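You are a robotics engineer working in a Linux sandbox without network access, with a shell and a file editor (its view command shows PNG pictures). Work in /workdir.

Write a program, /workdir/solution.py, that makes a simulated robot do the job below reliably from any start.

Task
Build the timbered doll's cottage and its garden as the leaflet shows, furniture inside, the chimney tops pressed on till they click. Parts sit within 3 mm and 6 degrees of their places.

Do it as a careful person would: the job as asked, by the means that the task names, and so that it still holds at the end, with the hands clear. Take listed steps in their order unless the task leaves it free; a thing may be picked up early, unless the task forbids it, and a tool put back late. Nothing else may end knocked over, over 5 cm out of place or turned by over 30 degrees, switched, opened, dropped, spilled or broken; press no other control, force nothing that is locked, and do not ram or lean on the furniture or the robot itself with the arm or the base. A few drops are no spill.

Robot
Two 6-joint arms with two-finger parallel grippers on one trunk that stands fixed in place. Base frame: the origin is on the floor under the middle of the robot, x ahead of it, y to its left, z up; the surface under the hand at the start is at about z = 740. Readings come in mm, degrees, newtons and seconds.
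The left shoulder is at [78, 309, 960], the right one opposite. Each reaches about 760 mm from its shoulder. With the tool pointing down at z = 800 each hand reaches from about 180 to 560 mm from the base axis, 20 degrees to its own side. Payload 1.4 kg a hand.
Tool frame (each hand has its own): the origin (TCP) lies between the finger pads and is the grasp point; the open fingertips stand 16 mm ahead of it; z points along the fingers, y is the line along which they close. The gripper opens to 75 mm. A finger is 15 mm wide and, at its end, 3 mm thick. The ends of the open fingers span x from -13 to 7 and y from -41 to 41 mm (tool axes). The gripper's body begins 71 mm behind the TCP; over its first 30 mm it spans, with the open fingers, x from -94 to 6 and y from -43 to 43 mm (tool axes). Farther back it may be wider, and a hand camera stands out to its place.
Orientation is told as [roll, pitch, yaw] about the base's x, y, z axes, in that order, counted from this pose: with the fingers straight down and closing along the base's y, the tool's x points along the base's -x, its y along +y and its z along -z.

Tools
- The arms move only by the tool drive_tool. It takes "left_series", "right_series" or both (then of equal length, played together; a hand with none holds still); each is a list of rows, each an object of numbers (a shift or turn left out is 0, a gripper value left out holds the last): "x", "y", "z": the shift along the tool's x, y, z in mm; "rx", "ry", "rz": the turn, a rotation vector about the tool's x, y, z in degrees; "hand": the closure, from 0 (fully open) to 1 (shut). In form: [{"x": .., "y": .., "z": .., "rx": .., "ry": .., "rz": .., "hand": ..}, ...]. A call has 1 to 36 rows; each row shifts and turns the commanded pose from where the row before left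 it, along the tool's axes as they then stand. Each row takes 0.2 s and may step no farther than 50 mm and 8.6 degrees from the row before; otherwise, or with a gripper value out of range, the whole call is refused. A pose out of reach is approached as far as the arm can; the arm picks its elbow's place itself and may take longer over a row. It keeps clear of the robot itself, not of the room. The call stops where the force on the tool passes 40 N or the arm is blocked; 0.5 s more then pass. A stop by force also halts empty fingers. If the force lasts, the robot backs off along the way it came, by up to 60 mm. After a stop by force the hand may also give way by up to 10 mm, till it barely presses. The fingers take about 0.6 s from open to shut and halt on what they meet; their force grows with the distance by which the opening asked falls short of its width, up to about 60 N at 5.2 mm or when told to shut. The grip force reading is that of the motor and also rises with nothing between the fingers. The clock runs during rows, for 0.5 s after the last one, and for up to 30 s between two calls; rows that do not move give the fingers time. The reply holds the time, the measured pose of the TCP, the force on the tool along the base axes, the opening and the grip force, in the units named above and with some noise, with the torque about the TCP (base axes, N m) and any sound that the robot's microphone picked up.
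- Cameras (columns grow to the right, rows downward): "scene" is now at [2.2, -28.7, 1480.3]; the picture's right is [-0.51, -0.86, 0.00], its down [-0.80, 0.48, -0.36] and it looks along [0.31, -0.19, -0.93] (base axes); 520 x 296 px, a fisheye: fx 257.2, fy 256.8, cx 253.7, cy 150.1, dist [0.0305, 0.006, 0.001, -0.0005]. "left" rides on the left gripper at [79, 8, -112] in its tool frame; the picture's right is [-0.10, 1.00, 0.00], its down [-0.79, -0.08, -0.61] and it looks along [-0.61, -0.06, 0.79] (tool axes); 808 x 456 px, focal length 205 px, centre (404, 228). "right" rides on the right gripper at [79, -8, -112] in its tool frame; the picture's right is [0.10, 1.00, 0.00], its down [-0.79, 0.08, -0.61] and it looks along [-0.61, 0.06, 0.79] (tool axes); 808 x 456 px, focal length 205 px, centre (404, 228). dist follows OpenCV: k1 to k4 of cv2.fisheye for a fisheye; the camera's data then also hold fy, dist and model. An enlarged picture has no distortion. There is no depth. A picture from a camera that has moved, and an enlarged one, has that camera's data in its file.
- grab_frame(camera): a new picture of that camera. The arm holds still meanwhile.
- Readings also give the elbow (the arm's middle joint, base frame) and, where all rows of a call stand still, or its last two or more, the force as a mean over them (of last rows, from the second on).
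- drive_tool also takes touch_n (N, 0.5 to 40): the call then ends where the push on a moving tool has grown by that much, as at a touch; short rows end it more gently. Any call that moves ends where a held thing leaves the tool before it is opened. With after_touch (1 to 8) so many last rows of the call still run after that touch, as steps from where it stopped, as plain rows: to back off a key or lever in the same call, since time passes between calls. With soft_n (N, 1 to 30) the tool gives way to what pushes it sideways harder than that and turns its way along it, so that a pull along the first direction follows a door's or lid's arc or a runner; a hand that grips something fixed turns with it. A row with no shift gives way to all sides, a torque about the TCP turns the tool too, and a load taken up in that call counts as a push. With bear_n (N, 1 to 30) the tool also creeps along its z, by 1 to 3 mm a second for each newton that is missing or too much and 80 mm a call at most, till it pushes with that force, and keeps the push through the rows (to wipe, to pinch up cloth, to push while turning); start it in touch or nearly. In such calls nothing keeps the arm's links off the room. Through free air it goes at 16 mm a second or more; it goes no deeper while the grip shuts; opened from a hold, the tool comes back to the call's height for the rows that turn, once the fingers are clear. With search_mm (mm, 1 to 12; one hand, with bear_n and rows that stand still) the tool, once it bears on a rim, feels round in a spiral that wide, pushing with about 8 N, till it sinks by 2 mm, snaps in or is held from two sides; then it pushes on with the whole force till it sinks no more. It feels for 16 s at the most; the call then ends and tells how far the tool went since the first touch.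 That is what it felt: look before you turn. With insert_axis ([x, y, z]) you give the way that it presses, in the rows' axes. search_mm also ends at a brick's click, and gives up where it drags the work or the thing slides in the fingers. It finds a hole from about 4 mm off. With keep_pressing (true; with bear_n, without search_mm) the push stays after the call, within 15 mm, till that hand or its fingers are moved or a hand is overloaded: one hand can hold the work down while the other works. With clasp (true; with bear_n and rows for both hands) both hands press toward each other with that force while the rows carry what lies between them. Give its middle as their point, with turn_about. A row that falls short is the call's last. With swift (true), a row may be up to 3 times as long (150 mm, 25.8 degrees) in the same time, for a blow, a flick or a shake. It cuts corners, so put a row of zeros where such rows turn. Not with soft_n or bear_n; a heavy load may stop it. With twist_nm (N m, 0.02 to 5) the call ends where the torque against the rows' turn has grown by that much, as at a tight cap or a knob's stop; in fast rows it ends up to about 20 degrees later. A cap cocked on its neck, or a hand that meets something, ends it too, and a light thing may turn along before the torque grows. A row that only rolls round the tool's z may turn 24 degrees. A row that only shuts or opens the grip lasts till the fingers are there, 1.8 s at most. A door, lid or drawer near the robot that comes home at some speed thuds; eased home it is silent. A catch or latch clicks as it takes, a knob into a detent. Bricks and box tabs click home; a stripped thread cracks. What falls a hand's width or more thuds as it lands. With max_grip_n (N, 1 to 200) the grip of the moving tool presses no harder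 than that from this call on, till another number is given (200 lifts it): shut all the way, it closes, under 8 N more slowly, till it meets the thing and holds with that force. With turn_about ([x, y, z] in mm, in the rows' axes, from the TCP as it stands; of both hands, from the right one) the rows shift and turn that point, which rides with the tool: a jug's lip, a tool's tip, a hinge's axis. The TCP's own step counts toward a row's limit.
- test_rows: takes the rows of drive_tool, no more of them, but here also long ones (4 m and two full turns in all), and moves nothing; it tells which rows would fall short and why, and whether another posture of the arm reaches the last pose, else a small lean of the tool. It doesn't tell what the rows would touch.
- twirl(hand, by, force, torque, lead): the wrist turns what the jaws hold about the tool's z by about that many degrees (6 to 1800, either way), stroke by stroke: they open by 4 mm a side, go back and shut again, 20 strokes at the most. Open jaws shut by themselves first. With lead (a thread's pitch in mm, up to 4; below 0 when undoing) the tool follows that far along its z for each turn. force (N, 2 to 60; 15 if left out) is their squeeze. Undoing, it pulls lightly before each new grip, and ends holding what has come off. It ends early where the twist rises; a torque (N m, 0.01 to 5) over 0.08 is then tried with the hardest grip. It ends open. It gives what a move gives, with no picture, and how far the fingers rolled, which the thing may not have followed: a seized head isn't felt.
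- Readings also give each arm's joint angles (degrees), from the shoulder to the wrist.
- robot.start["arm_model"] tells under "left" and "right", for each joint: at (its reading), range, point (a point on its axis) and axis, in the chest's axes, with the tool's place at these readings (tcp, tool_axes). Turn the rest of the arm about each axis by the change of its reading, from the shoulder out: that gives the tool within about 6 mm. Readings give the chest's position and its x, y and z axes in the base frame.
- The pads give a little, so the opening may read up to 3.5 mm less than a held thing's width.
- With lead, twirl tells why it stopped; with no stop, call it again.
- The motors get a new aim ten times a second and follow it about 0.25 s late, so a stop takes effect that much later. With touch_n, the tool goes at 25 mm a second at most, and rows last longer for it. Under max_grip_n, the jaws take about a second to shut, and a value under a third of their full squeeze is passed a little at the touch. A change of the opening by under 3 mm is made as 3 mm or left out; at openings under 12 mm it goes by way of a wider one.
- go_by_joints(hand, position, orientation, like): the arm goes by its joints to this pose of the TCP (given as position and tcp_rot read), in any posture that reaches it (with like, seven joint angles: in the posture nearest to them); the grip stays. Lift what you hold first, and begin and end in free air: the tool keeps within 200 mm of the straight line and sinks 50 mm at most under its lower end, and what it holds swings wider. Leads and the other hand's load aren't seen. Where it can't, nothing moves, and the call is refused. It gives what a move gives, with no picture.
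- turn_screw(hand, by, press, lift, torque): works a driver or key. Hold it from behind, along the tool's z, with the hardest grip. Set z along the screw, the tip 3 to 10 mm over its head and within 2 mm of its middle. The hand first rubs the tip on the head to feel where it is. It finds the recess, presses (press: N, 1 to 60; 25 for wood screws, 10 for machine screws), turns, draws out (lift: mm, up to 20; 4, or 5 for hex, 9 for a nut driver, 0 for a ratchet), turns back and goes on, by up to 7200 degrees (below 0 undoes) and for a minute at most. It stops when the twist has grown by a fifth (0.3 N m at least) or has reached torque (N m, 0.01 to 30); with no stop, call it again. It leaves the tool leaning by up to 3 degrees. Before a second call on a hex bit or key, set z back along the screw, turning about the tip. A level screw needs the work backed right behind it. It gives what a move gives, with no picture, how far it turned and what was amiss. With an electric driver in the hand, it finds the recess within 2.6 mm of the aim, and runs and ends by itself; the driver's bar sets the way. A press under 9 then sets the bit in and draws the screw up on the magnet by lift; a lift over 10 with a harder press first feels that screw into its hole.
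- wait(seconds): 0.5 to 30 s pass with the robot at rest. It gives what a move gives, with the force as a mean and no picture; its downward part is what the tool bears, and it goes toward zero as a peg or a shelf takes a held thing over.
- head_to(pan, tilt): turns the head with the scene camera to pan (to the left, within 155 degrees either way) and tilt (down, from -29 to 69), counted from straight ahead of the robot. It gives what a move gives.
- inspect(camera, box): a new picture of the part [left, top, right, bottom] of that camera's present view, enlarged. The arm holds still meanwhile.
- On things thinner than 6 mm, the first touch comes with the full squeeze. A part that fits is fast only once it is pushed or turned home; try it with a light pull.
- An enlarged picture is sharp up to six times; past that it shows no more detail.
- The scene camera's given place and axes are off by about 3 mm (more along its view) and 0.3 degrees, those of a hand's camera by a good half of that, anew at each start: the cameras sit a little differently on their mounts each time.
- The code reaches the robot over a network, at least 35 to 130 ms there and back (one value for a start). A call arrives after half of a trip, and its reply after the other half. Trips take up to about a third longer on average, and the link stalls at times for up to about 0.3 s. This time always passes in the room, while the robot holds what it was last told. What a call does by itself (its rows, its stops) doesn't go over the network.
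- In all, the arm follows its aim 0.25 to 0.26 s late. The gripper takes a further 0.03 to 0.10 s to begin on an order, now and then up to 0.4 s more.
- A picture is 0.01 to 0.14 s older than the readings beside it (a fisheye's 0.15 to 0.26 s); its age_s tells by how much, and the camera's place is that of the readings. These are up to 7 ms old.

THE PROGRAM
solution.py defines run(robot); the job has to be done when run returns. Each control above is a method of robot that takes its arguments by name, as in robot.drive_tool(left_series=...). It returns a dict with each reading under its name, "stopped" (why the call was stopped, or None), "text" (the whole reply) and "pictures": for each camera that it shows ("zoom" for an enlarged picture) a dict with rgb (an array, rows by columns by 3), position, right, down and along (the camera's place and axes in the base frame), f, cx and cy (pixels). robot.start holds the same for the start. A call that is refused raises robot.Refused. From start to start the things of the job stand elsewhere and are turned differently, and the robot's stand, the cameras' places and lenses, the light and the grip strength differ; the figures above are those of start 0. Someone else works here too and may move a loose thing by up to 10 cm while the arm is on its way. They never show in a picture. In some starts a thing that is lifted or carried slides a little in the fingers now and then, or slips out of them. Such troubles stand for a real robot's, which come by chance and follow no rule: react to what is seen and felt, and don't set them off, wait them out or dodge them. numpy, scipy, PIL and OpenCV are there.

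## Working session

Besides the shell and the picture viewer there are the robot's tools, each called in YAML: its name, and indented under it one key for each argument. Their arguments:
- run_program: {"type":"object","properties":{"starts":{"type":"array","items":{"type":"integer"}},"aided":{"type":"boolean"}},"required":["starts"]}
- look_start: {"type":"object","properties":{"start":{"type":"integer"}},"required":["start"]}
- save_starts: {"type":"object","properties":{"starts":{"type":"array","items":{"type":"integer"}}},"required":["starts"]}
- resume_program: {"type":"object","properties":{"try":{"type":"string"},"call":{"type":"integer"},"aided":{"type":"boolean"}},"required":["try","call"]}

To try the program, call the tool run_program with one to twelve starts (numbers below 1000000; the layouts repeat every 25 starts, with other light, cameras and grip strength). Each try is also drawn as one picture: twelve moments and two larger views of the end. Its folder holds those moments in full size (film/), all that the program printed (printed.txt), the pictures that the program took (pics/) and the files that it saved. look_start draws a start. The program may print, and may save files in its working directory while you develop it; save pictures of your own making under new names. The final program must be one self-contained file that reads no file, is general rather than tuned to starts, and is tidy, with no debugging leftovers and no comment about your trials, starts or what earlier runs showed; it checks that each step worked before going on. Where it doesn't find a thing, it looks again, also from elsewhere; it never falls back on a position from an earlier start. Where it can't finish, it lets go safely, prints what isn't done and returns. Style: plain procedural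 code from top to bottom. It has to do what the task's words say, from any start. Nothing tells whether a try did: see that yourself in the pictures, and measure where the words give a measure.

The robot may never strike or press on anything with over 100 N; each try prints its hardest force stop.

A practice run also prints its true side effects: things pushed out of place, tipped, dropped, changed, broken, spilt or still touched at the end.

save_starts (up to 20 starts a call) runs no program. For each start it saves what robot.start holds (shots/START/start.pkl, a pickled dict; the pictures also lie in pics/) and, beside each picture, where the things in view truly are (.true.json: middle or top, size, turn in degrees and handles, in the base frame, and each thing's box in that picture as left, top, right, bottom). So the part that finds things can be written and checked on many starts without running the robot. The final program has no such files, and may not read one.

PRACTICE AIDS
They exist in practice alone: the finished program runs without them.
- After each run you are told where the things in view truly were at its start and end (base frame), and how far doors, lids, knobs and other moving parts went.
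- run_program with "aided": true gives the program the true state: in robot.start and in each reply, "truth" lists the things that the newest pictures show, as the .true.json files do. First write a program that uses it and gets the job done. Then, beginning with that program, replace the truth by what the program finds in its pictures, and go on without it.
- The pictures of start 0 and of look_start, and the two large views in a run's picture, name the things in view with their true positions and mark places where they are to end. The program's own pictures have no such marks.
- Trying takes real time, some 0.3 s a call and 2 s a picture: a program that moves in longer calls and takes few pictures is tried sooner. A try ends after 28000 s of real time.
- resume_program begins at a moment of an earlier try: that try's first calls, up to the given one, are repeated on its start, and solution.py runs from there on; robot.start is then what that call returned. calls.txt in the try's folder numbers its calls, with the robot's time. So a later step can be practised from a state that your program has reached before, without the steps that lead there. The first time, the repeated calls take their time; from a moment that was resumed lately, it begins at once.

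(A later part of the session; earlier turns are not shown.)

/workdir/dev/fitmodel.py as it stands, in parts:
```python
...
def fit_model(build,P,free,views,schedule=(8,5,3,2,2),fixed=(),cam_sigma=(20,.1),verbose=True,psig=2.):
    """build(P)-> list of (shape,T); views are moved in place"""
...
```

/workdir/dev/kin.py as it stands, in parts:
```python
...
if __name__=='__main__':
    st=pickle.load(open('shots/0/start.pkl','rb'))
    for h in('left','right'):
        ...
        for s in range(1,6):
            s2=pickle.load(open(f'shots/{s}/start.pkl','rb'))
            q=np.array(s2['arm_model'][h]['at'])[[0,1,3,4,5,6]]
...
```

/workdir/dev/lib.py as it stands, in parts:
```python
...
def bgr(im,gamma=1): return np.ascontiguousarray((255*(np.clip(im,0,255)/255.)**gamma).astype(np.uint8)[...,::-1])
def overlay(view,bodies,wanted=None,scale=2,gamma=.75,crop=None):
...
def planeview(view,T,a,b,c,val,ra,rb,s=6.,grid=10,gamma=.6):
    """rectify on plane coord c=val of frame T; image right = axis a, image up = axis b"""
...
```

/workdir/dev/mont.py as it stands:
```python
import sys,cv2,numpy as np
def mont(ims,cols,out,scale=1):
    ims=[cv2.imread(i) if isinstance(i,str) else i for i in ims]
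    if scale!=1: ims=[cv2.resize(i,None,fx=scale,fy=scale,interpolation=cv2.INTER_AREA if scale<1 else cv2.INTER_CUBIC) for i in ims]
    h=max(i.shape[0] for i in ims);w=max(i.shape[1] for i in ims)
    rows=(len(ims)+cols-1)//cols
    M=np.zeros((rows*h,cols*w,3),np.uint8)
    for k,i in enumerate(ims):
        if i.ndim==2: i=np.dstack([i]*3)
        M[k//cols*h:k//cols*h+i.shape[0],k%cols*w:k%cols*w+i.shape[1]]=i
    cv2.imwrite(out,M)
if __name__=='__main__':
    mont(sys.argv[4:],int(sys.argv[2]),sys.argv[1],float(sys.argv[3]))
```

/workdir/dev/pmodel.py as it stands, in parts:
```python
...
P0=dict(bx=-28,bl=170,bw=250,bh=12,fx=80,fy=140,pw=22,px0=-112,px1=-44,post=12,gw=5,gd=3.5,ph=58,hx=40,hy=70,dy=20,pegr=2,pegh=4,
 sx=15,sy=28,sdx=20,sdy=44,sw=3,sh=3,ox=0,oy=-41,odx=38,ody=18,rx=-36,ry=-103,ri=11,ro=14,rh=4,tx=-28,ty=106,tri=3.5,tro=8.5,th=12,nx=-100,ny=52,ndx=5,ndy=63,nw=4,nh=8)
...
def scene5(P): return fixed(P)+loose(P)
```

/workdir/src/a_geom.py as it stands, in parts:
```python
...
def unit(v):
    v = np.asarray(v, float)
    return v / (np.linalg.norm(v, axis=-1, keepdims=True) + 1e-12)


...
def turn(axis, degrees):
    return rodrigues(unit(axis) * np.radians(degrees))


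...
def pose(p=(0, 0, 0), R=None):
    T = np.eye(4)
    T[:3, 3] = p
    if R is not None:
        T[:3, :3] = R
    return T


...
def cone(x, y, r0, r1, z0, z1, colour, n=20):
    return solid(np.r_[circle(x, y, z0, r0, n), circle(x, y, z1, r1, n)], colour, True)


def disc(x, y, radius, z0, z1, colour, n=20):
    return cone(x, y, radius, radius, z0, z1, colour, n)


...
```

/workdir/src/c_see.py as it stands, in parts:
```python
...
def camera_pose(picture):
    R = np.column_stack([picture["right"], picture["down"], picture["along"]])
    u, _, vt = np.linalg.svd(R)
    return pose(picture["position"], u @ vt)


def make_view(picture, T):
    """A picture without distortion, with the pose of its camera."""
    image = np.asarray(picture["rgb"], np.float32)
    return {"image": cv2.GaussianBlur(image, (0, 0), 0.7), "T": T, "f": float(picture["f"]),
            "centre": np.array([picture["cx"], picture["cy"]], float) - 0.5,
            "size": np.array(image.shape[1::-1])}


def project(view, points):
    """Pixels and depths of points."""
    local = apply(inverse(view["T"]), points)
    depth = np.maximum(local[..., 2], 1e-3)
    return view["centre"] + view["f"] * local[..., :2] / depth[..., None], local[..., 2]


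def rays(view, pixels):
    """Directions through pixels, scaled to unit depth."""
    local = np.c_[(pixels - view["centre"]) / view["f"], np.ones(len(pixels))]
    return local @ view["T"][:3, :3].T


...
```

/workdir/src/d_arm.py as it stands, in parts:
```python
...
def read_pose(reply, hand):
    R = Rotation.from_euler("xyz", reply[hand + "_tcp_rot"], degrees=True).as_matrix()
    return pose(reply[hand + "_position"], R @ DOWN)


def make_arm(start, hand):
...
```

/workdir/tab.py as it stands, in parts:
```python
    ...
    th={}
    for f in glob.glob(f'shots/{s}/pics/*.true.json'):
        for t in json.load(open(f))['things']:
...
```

View /workdir/v/a.png

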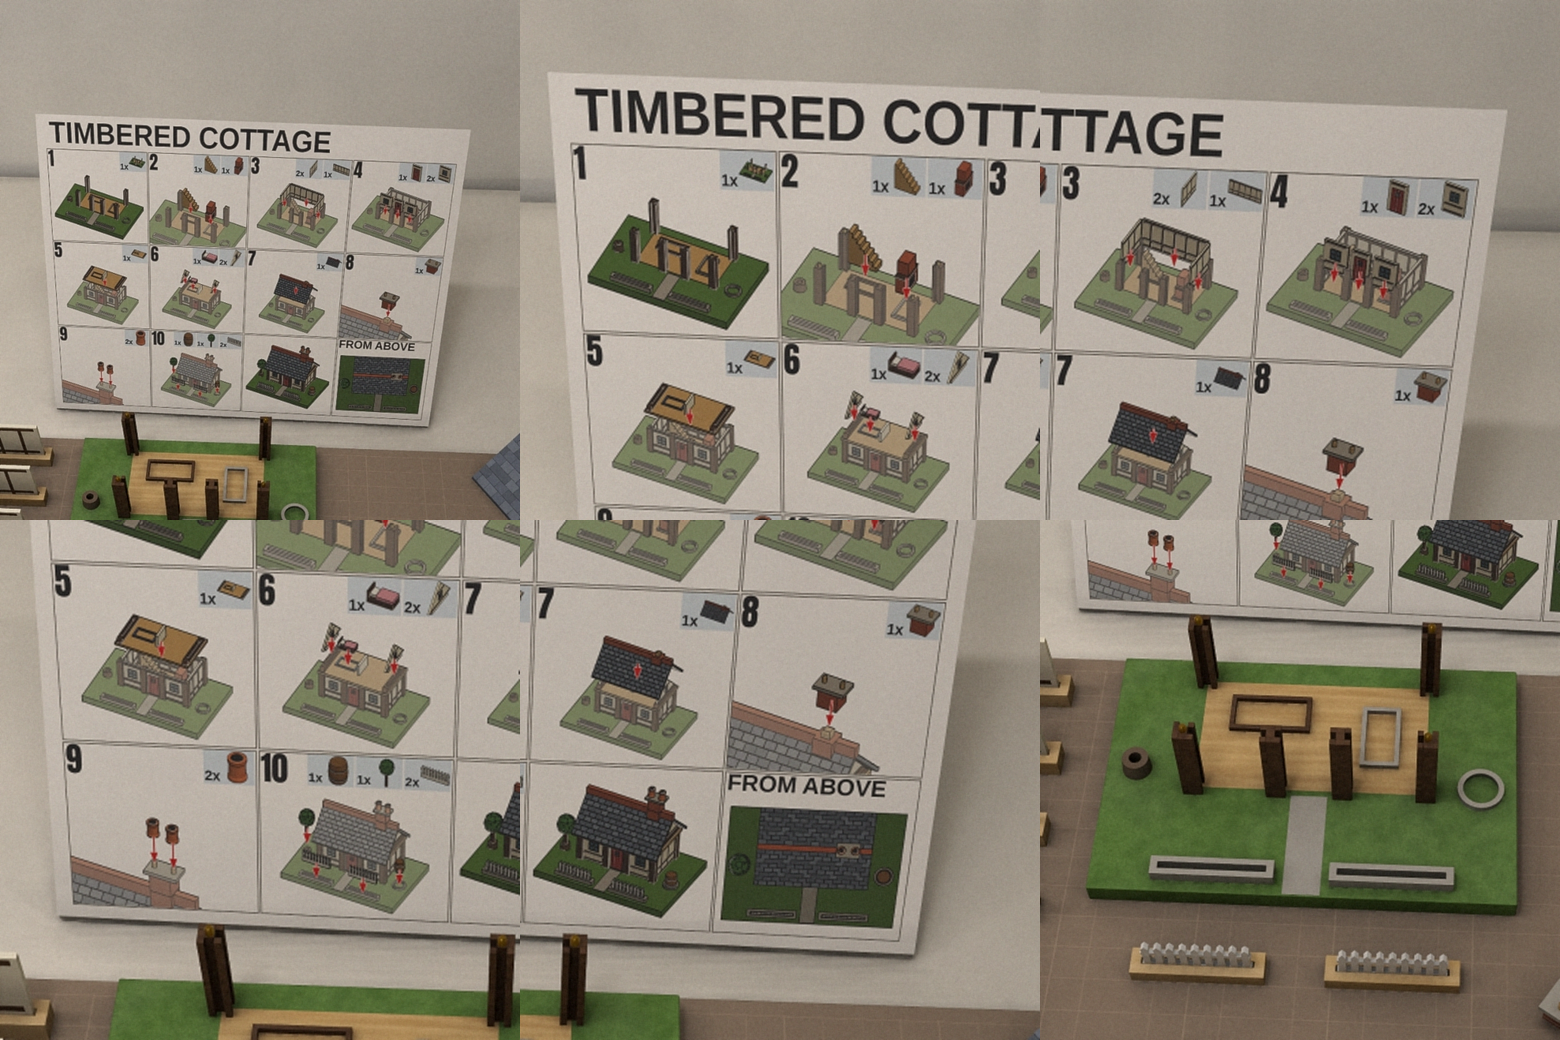

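View /workdir/v/b.png

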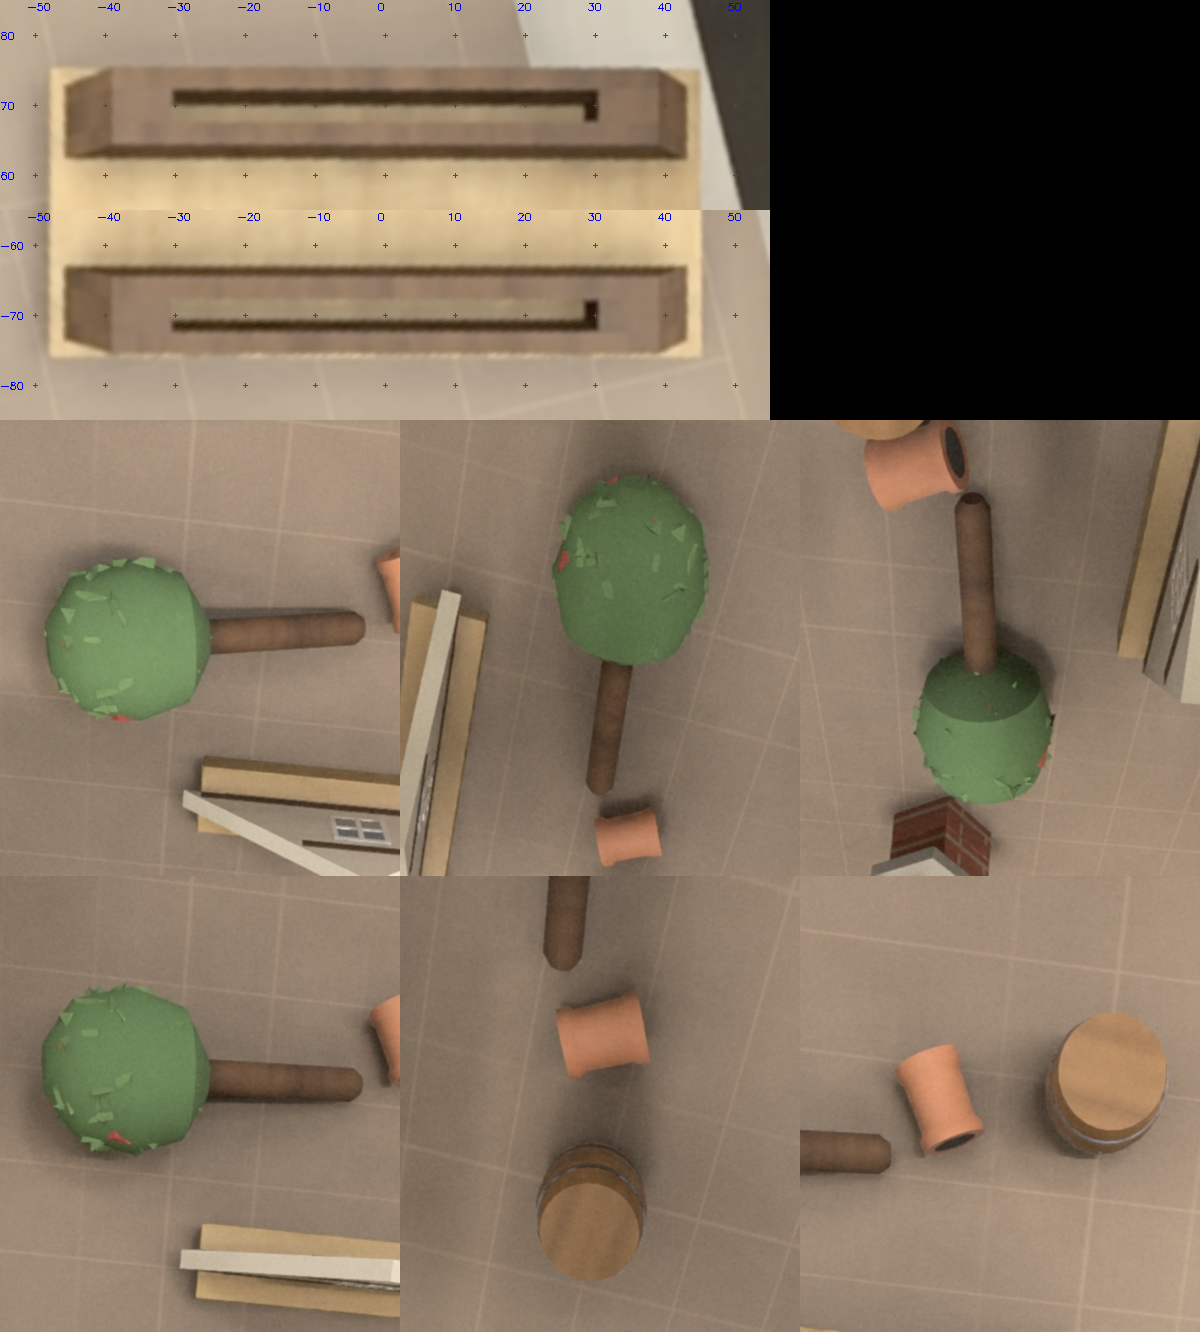

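```bash
cd /workdir; cat >> dev/pmodel.py <<'E'
P0.update(p0=5.9,p1=5.2,p2=5.2,p3=6.5,pz1=2.5,pz2=11,pz3=13,pz4=14,pd=4.6,pot_x=-181,pot_y=-202,pot_z=6.2,pot_a=0,pot_t=88)
@cached
def m_pot(P): return [cone(0,0,P['p0'],P['p1'],0,P['pz1'],CLAY),cone(0,0,P['p1'],P['p2'],P['pz1'],P['pz2'],CLAY),cone(0,0,P['p2'],P['p3'],P['pz2'],P['pz3'],CLAY),disc(0,0,P['p3'],P['pz3'],P['pz4'],CLAY),disc(0,0,P['pd'],P['pz4'],P['pz4']+.1,DARK)]
P0.update(tr0=2,tr1=3.3,tr2=3.3,tz1=2.5,tz2=35,tc0=5,tc1=13,tz3=39,tc2=16,tz4=46,tc3=16.5,tz5=53,tc4=13.5,tz6=62,tc5=6,tz7=69,tree_x=-170,tree_y=-212,tree_z=3,tree_a=-80,tree_t=75)
@cached
def m_tree(P):
    prof=[(P['tc0'],P['tz2']),(P['tc1'],P['tz3']),(P['tc2'],P['tz4']),(P['tc3'],P['tz5']),(P['tc4'],P['tz6']),(P['tc5'],P['tz7'])]
    return [cone(0,0,P['tr0'],P['tr1'],0,P['tz1'],BARK),cone(0,0,P['tr1'],P['tr2'],P['tz1'],P['tz2'],BARK)]+[cone(0,0,a[0],b[0],a[1],b[1],LEAF) for a,b in zip(prof,prof[1:])]
def lying(P,k): return pose((P[k+'_x'],P[k+'_y'],P[k+'_z']),turn(Z,P[k+'_a'])@turn(Y,P[k+'_t']))
def scene5b(P): return scene5(P)+[(m_pot(P),lying(P,'pot')),(m_tree(P),lying(P,'tree'))]
E
cat > dev/t.py <<'E'
from pmodel import *
V,S,P=pickle.load(open('dev/V5c.pkl','rb'))
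def tri(obs):
    A=np.zeros((3,3));b=np.zeros(3)
    for i,u,w in obs:
        v=V[i];d=unit(rays(v,np.array([[u+204.,w]]))[0]);M=np.eye(3)-np.outer(d,d);A+=M;b+=M@v['T'][:3,3]
    return np.linalg.solve(A,b)
print('tip',tri([(83,364,207),(84,200,372),(85,172,80),(86,361,208)]))
print('crown',tri([(83,128,219),(84,231,148),(85,186,310),(86,125,194)]))
print('pot top',tri([(87,243,151),(88,155,263),(85,155,33),(84,259,410)]))
print('pot bot',tri([(87,162,167),(88,126,178),(85,73,55),(84,199,421)]))
a=cv2.imread('runs/005_start1/pics/008_zoom.png');b=cv2.imread('runs/005_start1/pics/006_zoom.png')
mont([a[90:200,300:420],b[380:490,300:420],b[210:320,290:410]],3,'v/a.png',4)
E
python3 dev/t.py
```

```text
tip [-171.5  -218.99    3.59]
crown [-166.31 -270.99   15.11]
pot top [-181.52 -211.77    1.34]
pot bot [-181.19 -210.57   12.82]
```

View /workdir/v/a.png

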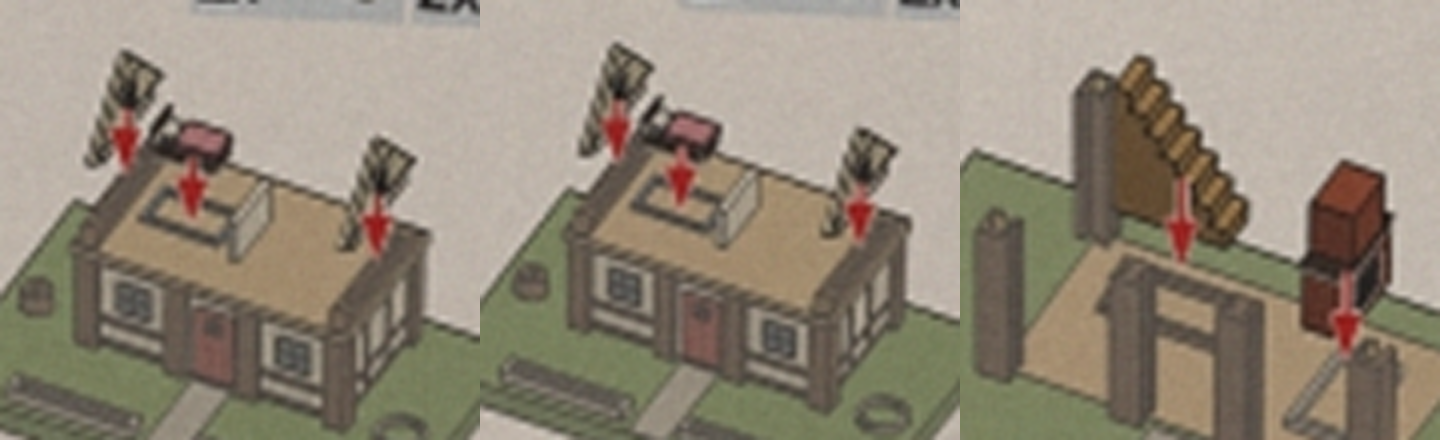

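```bash
cd /workdir; cat > dev/t.py <<'E'
from pmodel import *
V,S,P=pickle.load(open('dev/V5c.pkl','rb'))
P={**P0,**P}
def tri(obs):
    A=np.zeros((3,3));b=np.zeros(3)
    for i,u,w in obs:
        v=V[i];d=unit(rays(v,np.array([[u+204.,w]]))[0]);M=np.eye(3)-np.outer(d,d);A+=M;b+=M@v['T'][:3,3]
    return np.linalg.solve(A,b)
a=tri([(88,155,263),(85,155,33)]);b=tri([(88,126,178),(85,73,55)]);print(a,b)
for i in(87,84): print(project(V[i],np.array([a,b]))[0]-[204,0])
d=a-b
P.update(pot_x=b[0],pot_y=b[1],pot_z=6,pot_a=np.degrees(np.arctan2(d[1],d[0])),pot_t=87,tree_x=-171.5,tree_y=-219,tree_z=3.2,tree_a=-84,tree_t=76)
idx=[83,84,85,86,87,88,68,69,70,71,72,73,74,80,81,82]
use=[V[i] for i in idx]+S[4:]
P=fit_model(scene5b,P,'pot_x pot_y pot_z pot_a pot_t tree_x tree_y tree_z tree_a tree_t'.split(),use,schedule=(14,10,6))
P=fit_model(scene5b,P,'pot_x pot_y pot_z pot_a pot_t tree_x tree_y tree_z tree_a tree_t p0 p1 p2 p3 pz1 pz2 pz3 pz4 pd tr0 tr1 tr2 tz1 tz2 tc0 tc1 tz3 tc2 tc3 tc4 tc5 tz7 tz6'.split(),use,schedule=(9,6,4,3,2))
pickle.dump((V,S,P),open('dev/V5d.pkl','wb'))
B=scene5b(P)
ims=[overlay(V[i],B,scale=1)[:,204:604] for i in (83,84,85,86)]+[overlay(V[i],B,scale=3,crop=((-181,-210,6),200)) for i in (85,87,88,70)]
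mont(ims,4,'v/a.png',.95)
E
python3 dev/t.py
```

```text
[-174.47 -209.79    3.19] [-189.31 -215.6     3.82]
[[167.03 149.74]
 [252.94 139.15]]
[[201.49 408.62]
 [264.32 402.72]]
inliers [0.71 0.74 0.66 0.68 0.74 0.39 0.82 0.87 0.79 0.81 0.78 0.92 0.88 0.69 0.83 0.7  0.9  0.84]
pot_x=-187.30, pot_y=-213.34, pot_z=4.67, pot_a=24.76(+-0.33), pot_t=88.60(+-0.43), tree_x=-171.29, tree_y=-220.30, tree_z=4.92, tree_a=-84.28, tree_t=78.74
inliers [0.8  0.7  0.74 0.63 0.71 0.61 0.8  0.84 0.73 0.74 0.68 0.86 0.8  0.6  0.76 0.62 0.81 0.76]
pot_x=-188.06, pot_y=-213.76, pot_z=5.53, pot_a=25.79(+-0.27), pot_t=88.14(+-0.35), tree_x=-171.37, tree_y=-218.80(+-0.20), tree_z=2.68, tree_a=-84.30, tree_t=76.15, p0=6.02, p1=4.39, p2=6.15(+-0.18), p3=6.06, pz1=3.63, pz2=12.99(+-0.41), pz3=13.24(+-0.69), pz4=15.08, pd=4.09, tr0=1.89(+-0.17), tr1=3.53, tr2=3.55, tz1=2.46(+-0.22), tz2=36.50(+-0.23), tc0=4.99(+-0.24), tc1=13.10, tz3=41.51(+-0.21), tc2=14.33, tc3=16.14, tc4=13.17, tc5=4.90, tz7=70.59(+-0.21), tz6=64.46(+-0.22)
```

View /workdir/v/a.png

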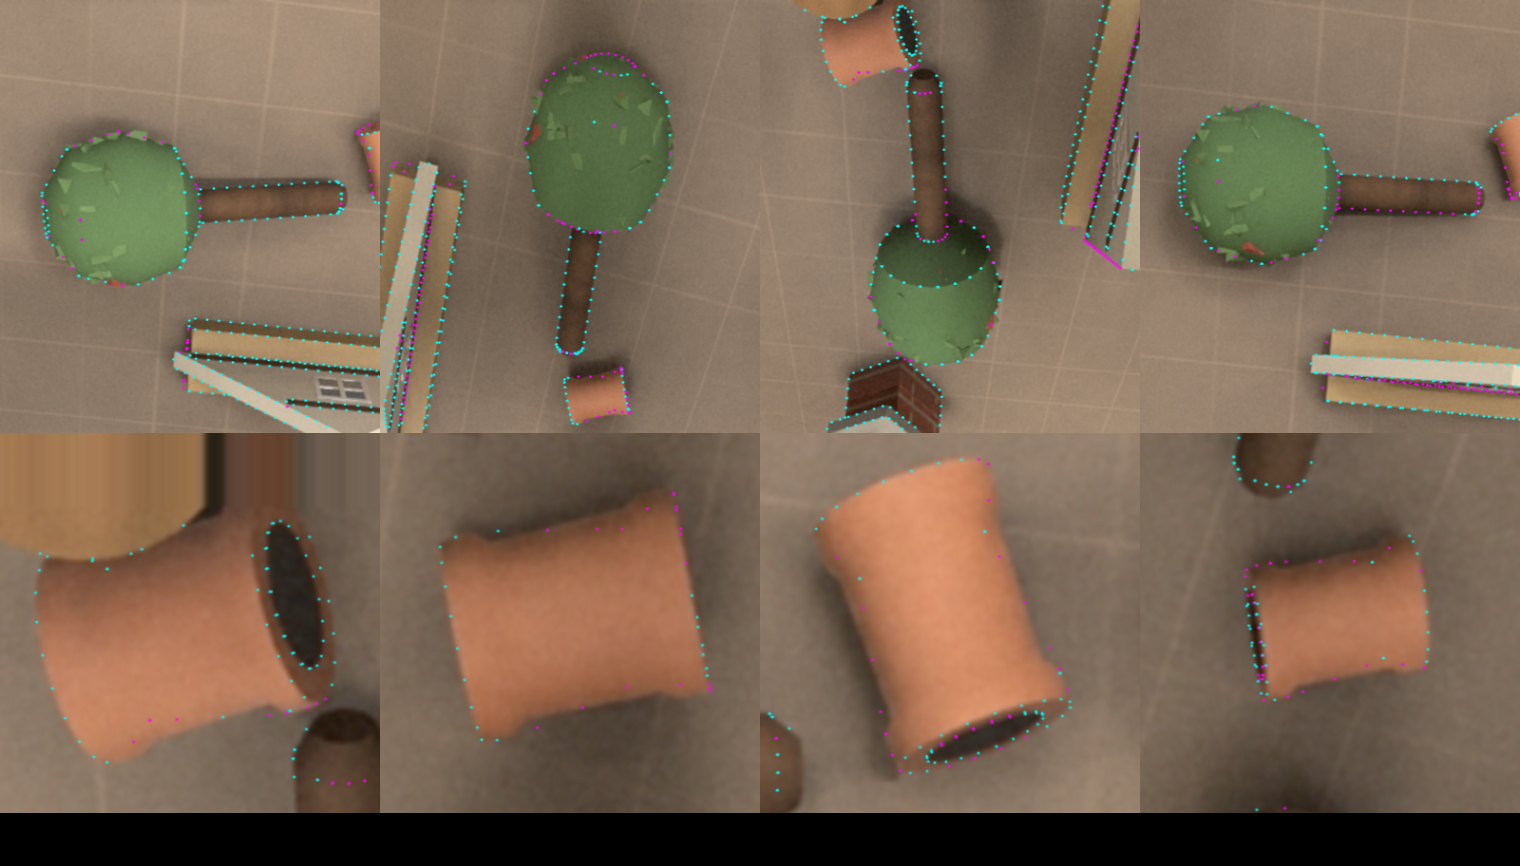

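```bash
cd /workdir; cat > dev/t.py <<'E'
from pmodel import *
V,S,P=pickle.load(open('dev/V5d.pkl','rb'))
T=lying(P,'pot');ims=[]
for i in(87,88,70):
    c=V[i]['T'][:3,3]-T[:3,3];a=T[:3,2];x=unit(c-a*(c@a));R=np.column_stack([x,np.cross(a,x),a])
    ims.append(planeview(V[i],pose(T[:3,3],R),1,2,0,0,(-9,9),(-3,18),26,2,.7))
mont(ims,3,'v/a.png')
E
python3 dev/t.py
```

```text
(no output)
```

View /workdir/v/a.png

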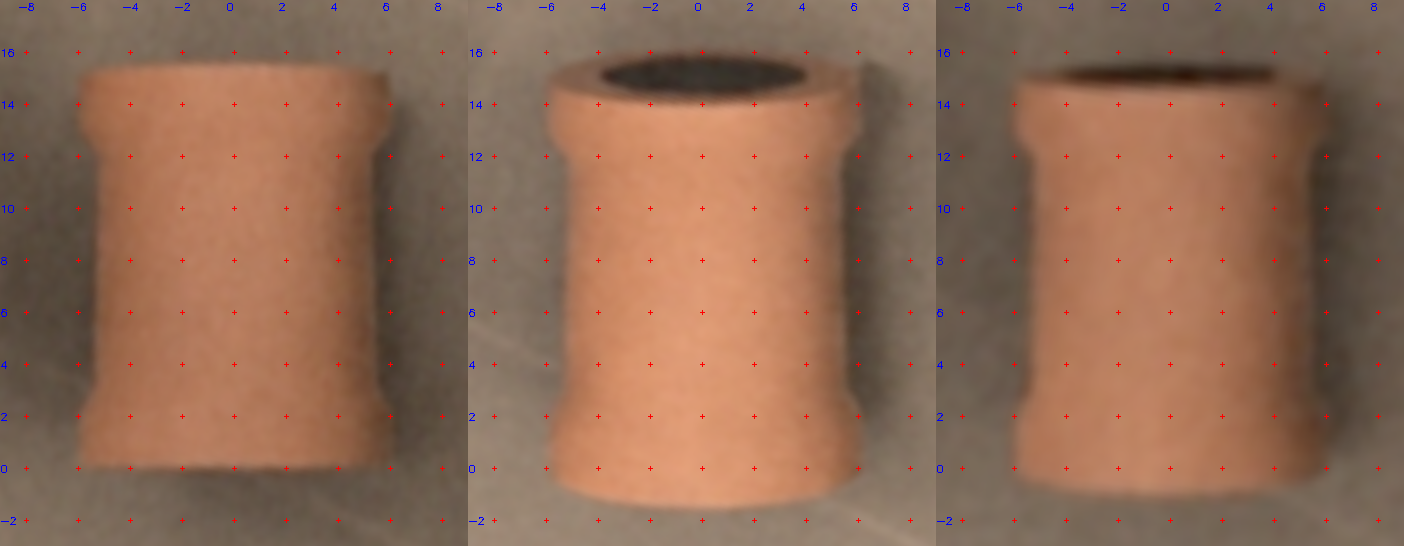

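```bash
cd /workdir; cat > dev/t.py <<'E'
from pmodel import *
PP=pickle.load(open('runs/011_start5/pics.pkl','rb'))
ims=[]
for i in (89,91,93,95,99,103):
    ims.append(bgr(PP[i]['pic']['rgb'],.6)[:,150:660])
mont(ims,3,'v/a.png',1)
mont([bgr(PP[i]['pic']['rgb'],.6) for i in (107,108,47,49)],2,'v/b.png')
print([(i,PP[i]['tag'],PP[i]['width']) for i in range(105,len(PP))])
E
python3 dev/t.py
```

```text
[(105, 'grip', {'left': 74.9, 'right': 0.0}), (106, 'tip', {'left': 74.9, 'right': 0.0}), (107, 'own', {'left': 74.9, 'right': 0.0}), (108, 'ownz', {'left': 74.9, 'right': 0.0})]
```

View /workdir/v/a.png

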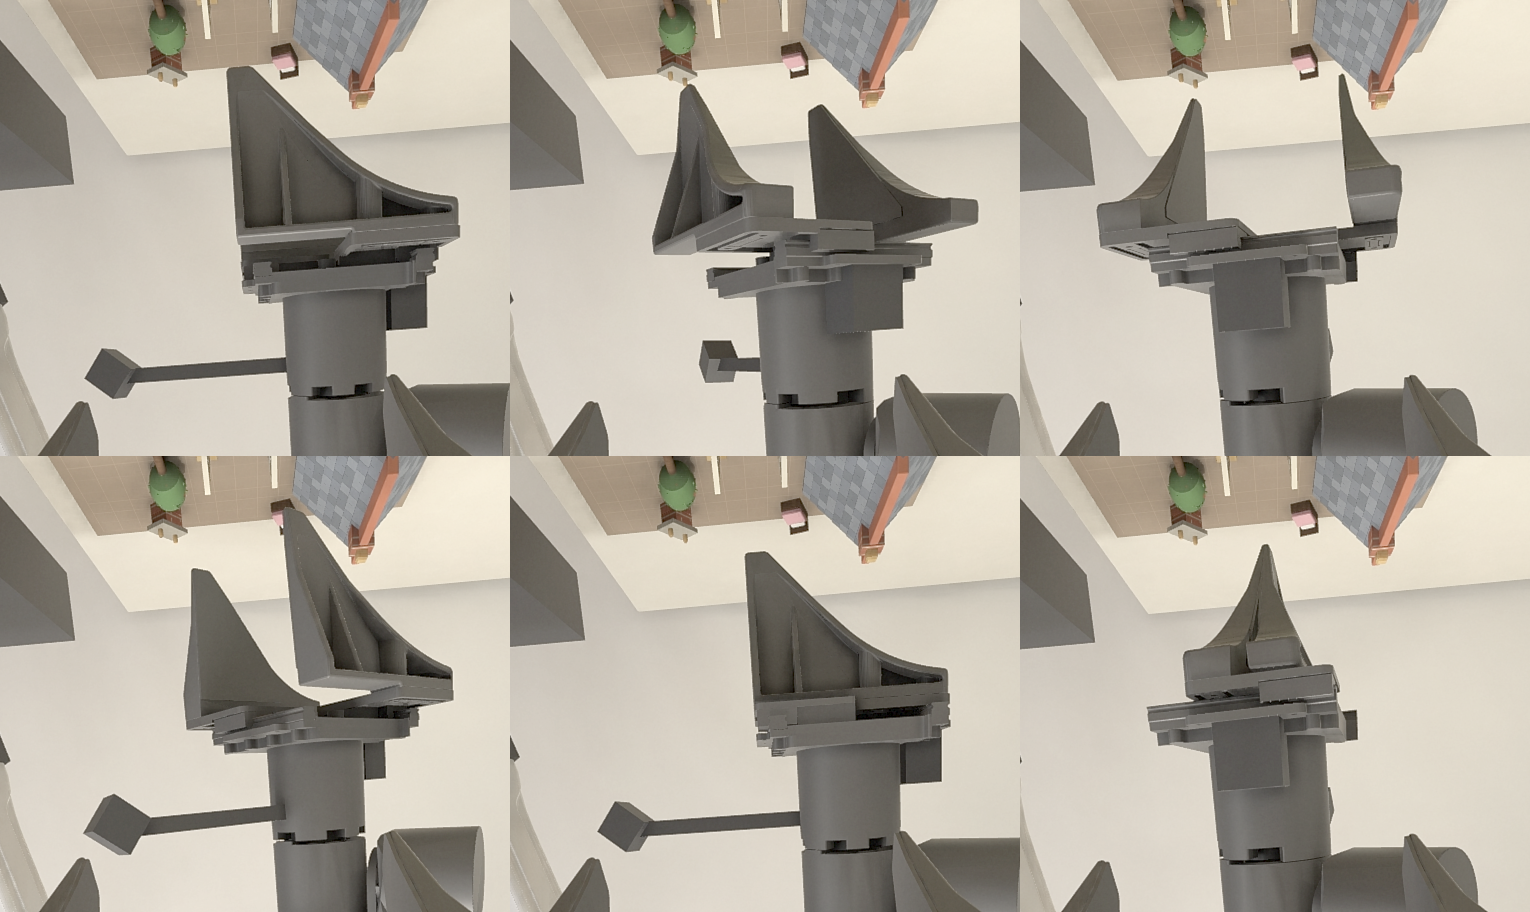

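```bash
cd /workdir; cat > dev/t.py <<'E'
from lib import *
st=pickle.load(open('shots/0/start.pkl','rb'))
for h in HANDS:
    a=make_arm(st,h);print(h,a['range'].tolist(),'\n',a['points'],'\n',a['axes'],'\n',a['tool'],a['mount'])
import json
def fish(c,P):
    d=np.asarray(P,float)-c['position'];x,y,z=d@c['right'],d@c['down'],d@c['along'];r=np.hypot(x,y);th=np.arctan2(r,z);k=c['dist']
    td=th*(1+k[0]*th**2+k[1]*th**4+k[2]*th**6+k[3]*th**8)
    return np.stack([c['cx']+c['f']*td*x/r,c['cy']+c['fy']*td*y/r],-1)
ims=[];OFF={}
for s in range(20):
    st=pickle.load(open(f'shots/{s}/start.pkl','rb'));c=st['pictures']['scene']
    th=[t for f in glob.glob(f'shots/{s}/pics/*.true.json') for t in json.load(open(f))['things'] if t['name']=='long wall panel'][0]['centre']
    K=np.array([th[0]-33.65,th[1]-232,749]);OFF[s]=K
    xs=np.arange(330,-420,-3.);ys=np.arange(620,-620,-3.);G=np.stack(np.broadcast_arrays(xs[:,None],ys[None],-9.),-1)+K
    im=bgr(cv2.remap(np.asarray(c['rgb']),fish(c,G).astype(np.float32),None,cv2.INTER_CUBIC),.8)
    cv2.line(im,(0,int((330-66)/3)),(413,int((330-66)/3)),(255,0,0));cv2.putText(im,f'{s} {K[0]:.0f} {K[1]:.0f}',(5,15),0,.5,(0,0,255),2);ims.append(im)
pickle.dump(OFF,open('dev/OFF.pkl','wb'))
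mont(ims,4,'v/a.png')
E
python3 dev/t.py
```

```text
left [[-148.0, 173.0], [-88.0, 118.0], [2.0, 175.0], [-88.0, 88.0], [2.0, 178.0], [-118.0, 118.0]] 
 [[  60.    300.    919.1 ]
 [  80.    300.01  960.  ]
 [  80.01  300.01 1224.02]
 [ 324.99  299.99 1284.02]
 [ 364.52  300.02 1210.  ]
 [ 325.05  299.98 1174.71]] 
 [[ 0.  0. -1.]
 [ 0.  1.  0.]
 [ 0.  1.  0.]
 [ 0.  1. -0.]
 [ 1. -0. -0.]
 [ 0.  0.  1.]] 
 [[  -1.      0.     -0.    281.04]
 [   0.      1.     -0.    299.94]
 [   0.     -0.     -1.   1043.68]
 [   0.      0.      0.      1.  ]] [[  -0.1    -0.79   -0.61   79.78]
 [   1.     -0.08   -0.06    6.89]
 [  -0.     -0.61    0.79 -112.62]
 [   0.      0.      0.      1.  ]]
right [[-148.0, 173.0], [-88.0, 118.0], [2.0, 175.0], [-88.0, 88.0], [2.0, 178.0], [-118.0, 118.0]] 
 [[  60.   -300.    919.1 ]
 [  79.95 -300.    960.  ]
 [  79.99 -299.95 1224.03]
 [ 324.98 -299.98 1284.08]
 [ 364.51 -299.98 1210.03]
 [ 324.97 -300.05 1174.78]] 
 [[ 0.  0.  1.]
 [ 0.  1.  0.]
 [ 0.  1. -0.]
 [ 0.  1. -0.]
 [-1.  0. -0.]
 [ 0.  0. -1.]] 
 [[  -1.      0.      0.    280.99]
 [   0.      1.      0.   -299.97]
 [  -0.      0.     -1.   1043.72]
 [   0.      0.      0.      1.  ]] [[   0.1    -0.79   -0.61   78.54]
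 [   1.      0.08    0.06   -7.14]
 [  -0.     -0.61    0.79 -112.26]
 [   0.      0.      0.      1.  ]]
```

View /workdir/v/a.png

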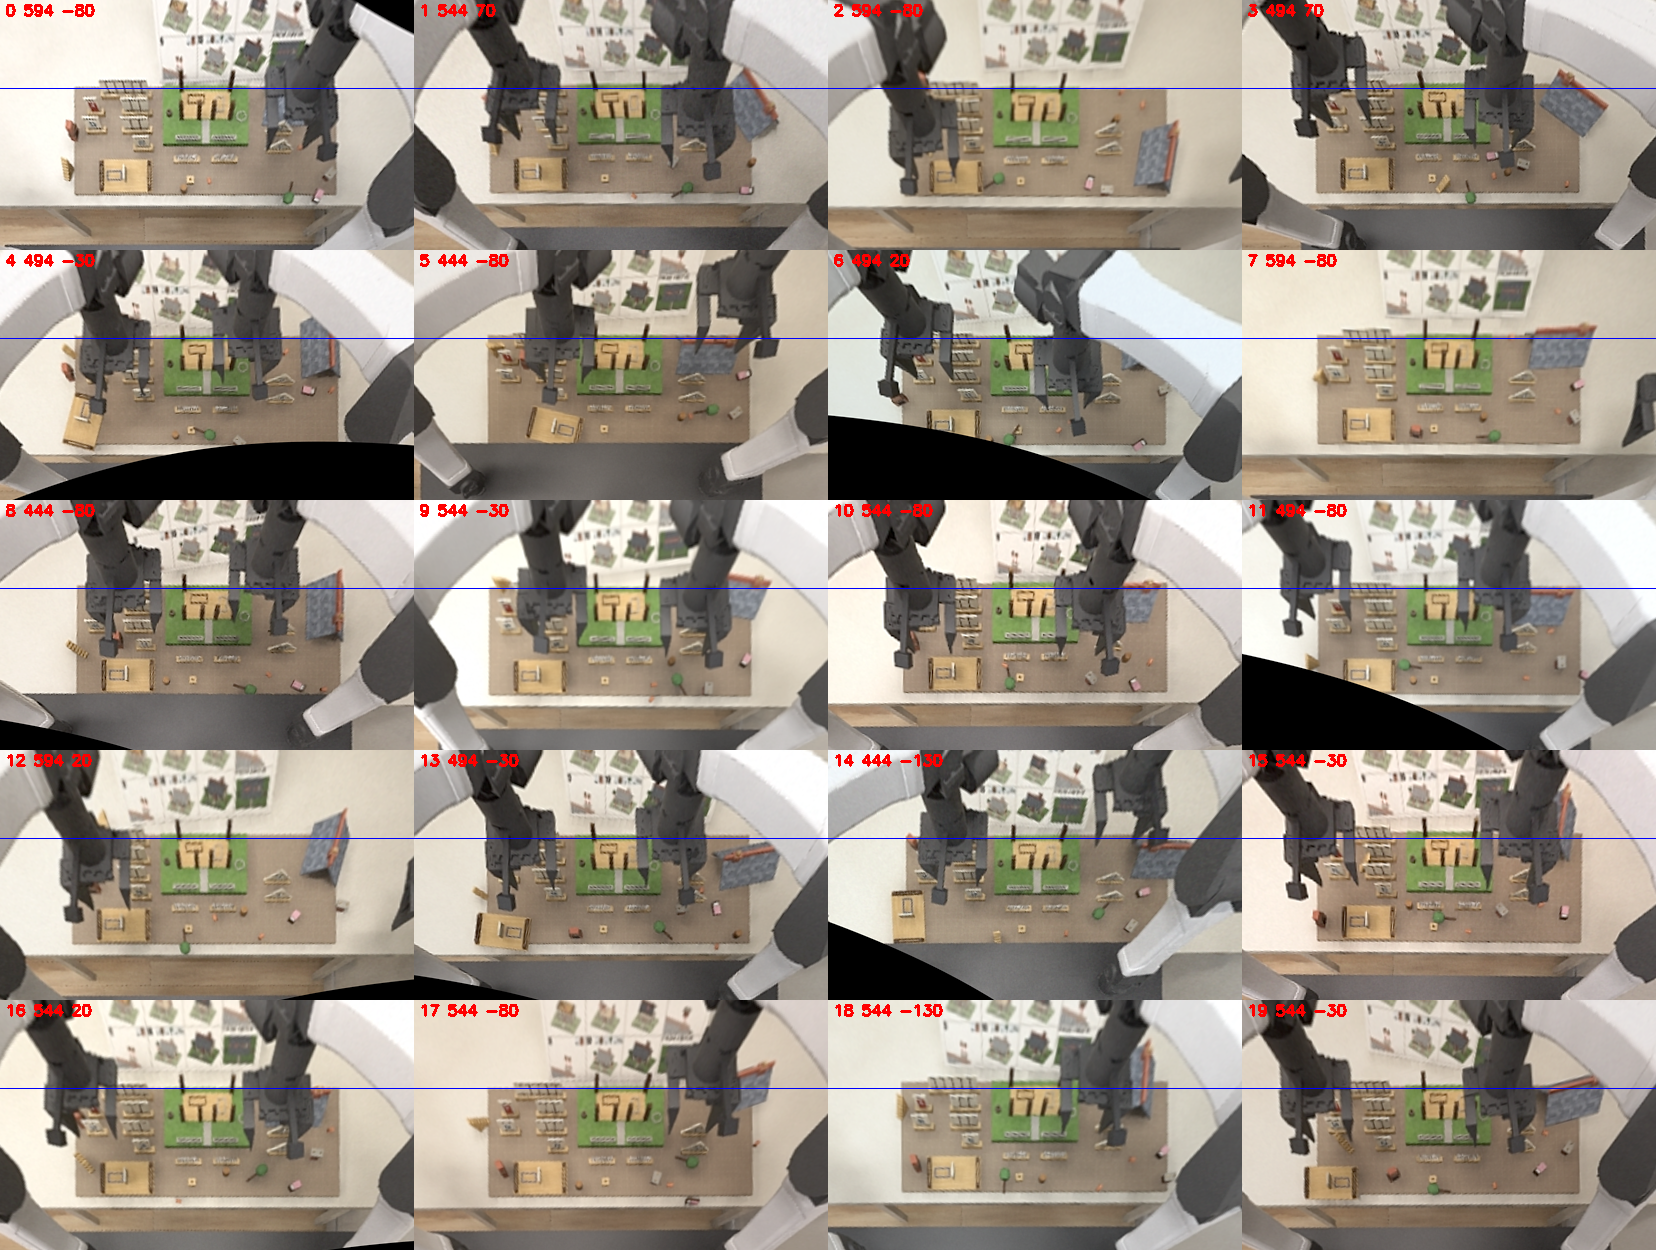

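```bash
cd /workdir; cat > dev/t.py <<'E'
from lib import *
import json
c=json.load(open('runs/005_start1/pics/005_zoom.json'));print({k:c[k] for k in c if k!='rgb'})
c=c.get('camera',c);c['rgb']=np.zeros((520,520,3))
v=make_view(c,camera_pose(c));o=v['T'][:3,3]
d=rays(v,np.array([[57,408],[429,427],[36,114],[471,130.]]))
bl,br=[o+k*(742-o[2])/k[2] for k in d[:2]];u=unit(br-bl)
tl=o+d[2]*((bl-o)@u)/(d[2]@u);tr=o+d[3]*((br-o)@u)/(d[3]@u)
K=np.array([544.4,70,749]);print(bl-K,br-K,tl-K,tr-K)
PP=pickle.load(open('runs/011_start5/pics.pkl','rb'))
mont([bgr(PP[i]['pic']['rgb'],.6) for i in (2,3,49,52)],2,'v/a.png',.9)
E
python3 dev/t.py
```

```text
{'position': [23.3, 3.3, 1492.4], 'right': [0.0475, -0.9989, 0.0], 'down': [-0.8435, -0.0401, -0.5356], 'along': [0.535, 0.0254, -0.8445], 'f': 863.9, 'cx': 235.2, 'cy': 535.8, 'age_s': 0.184}
[115.57 165.41  -7.  ] [ 107.76 -254.18   -7.  ] [260.06 162.72 256.32] [ 263.54 -257.08  250.2 ]
```

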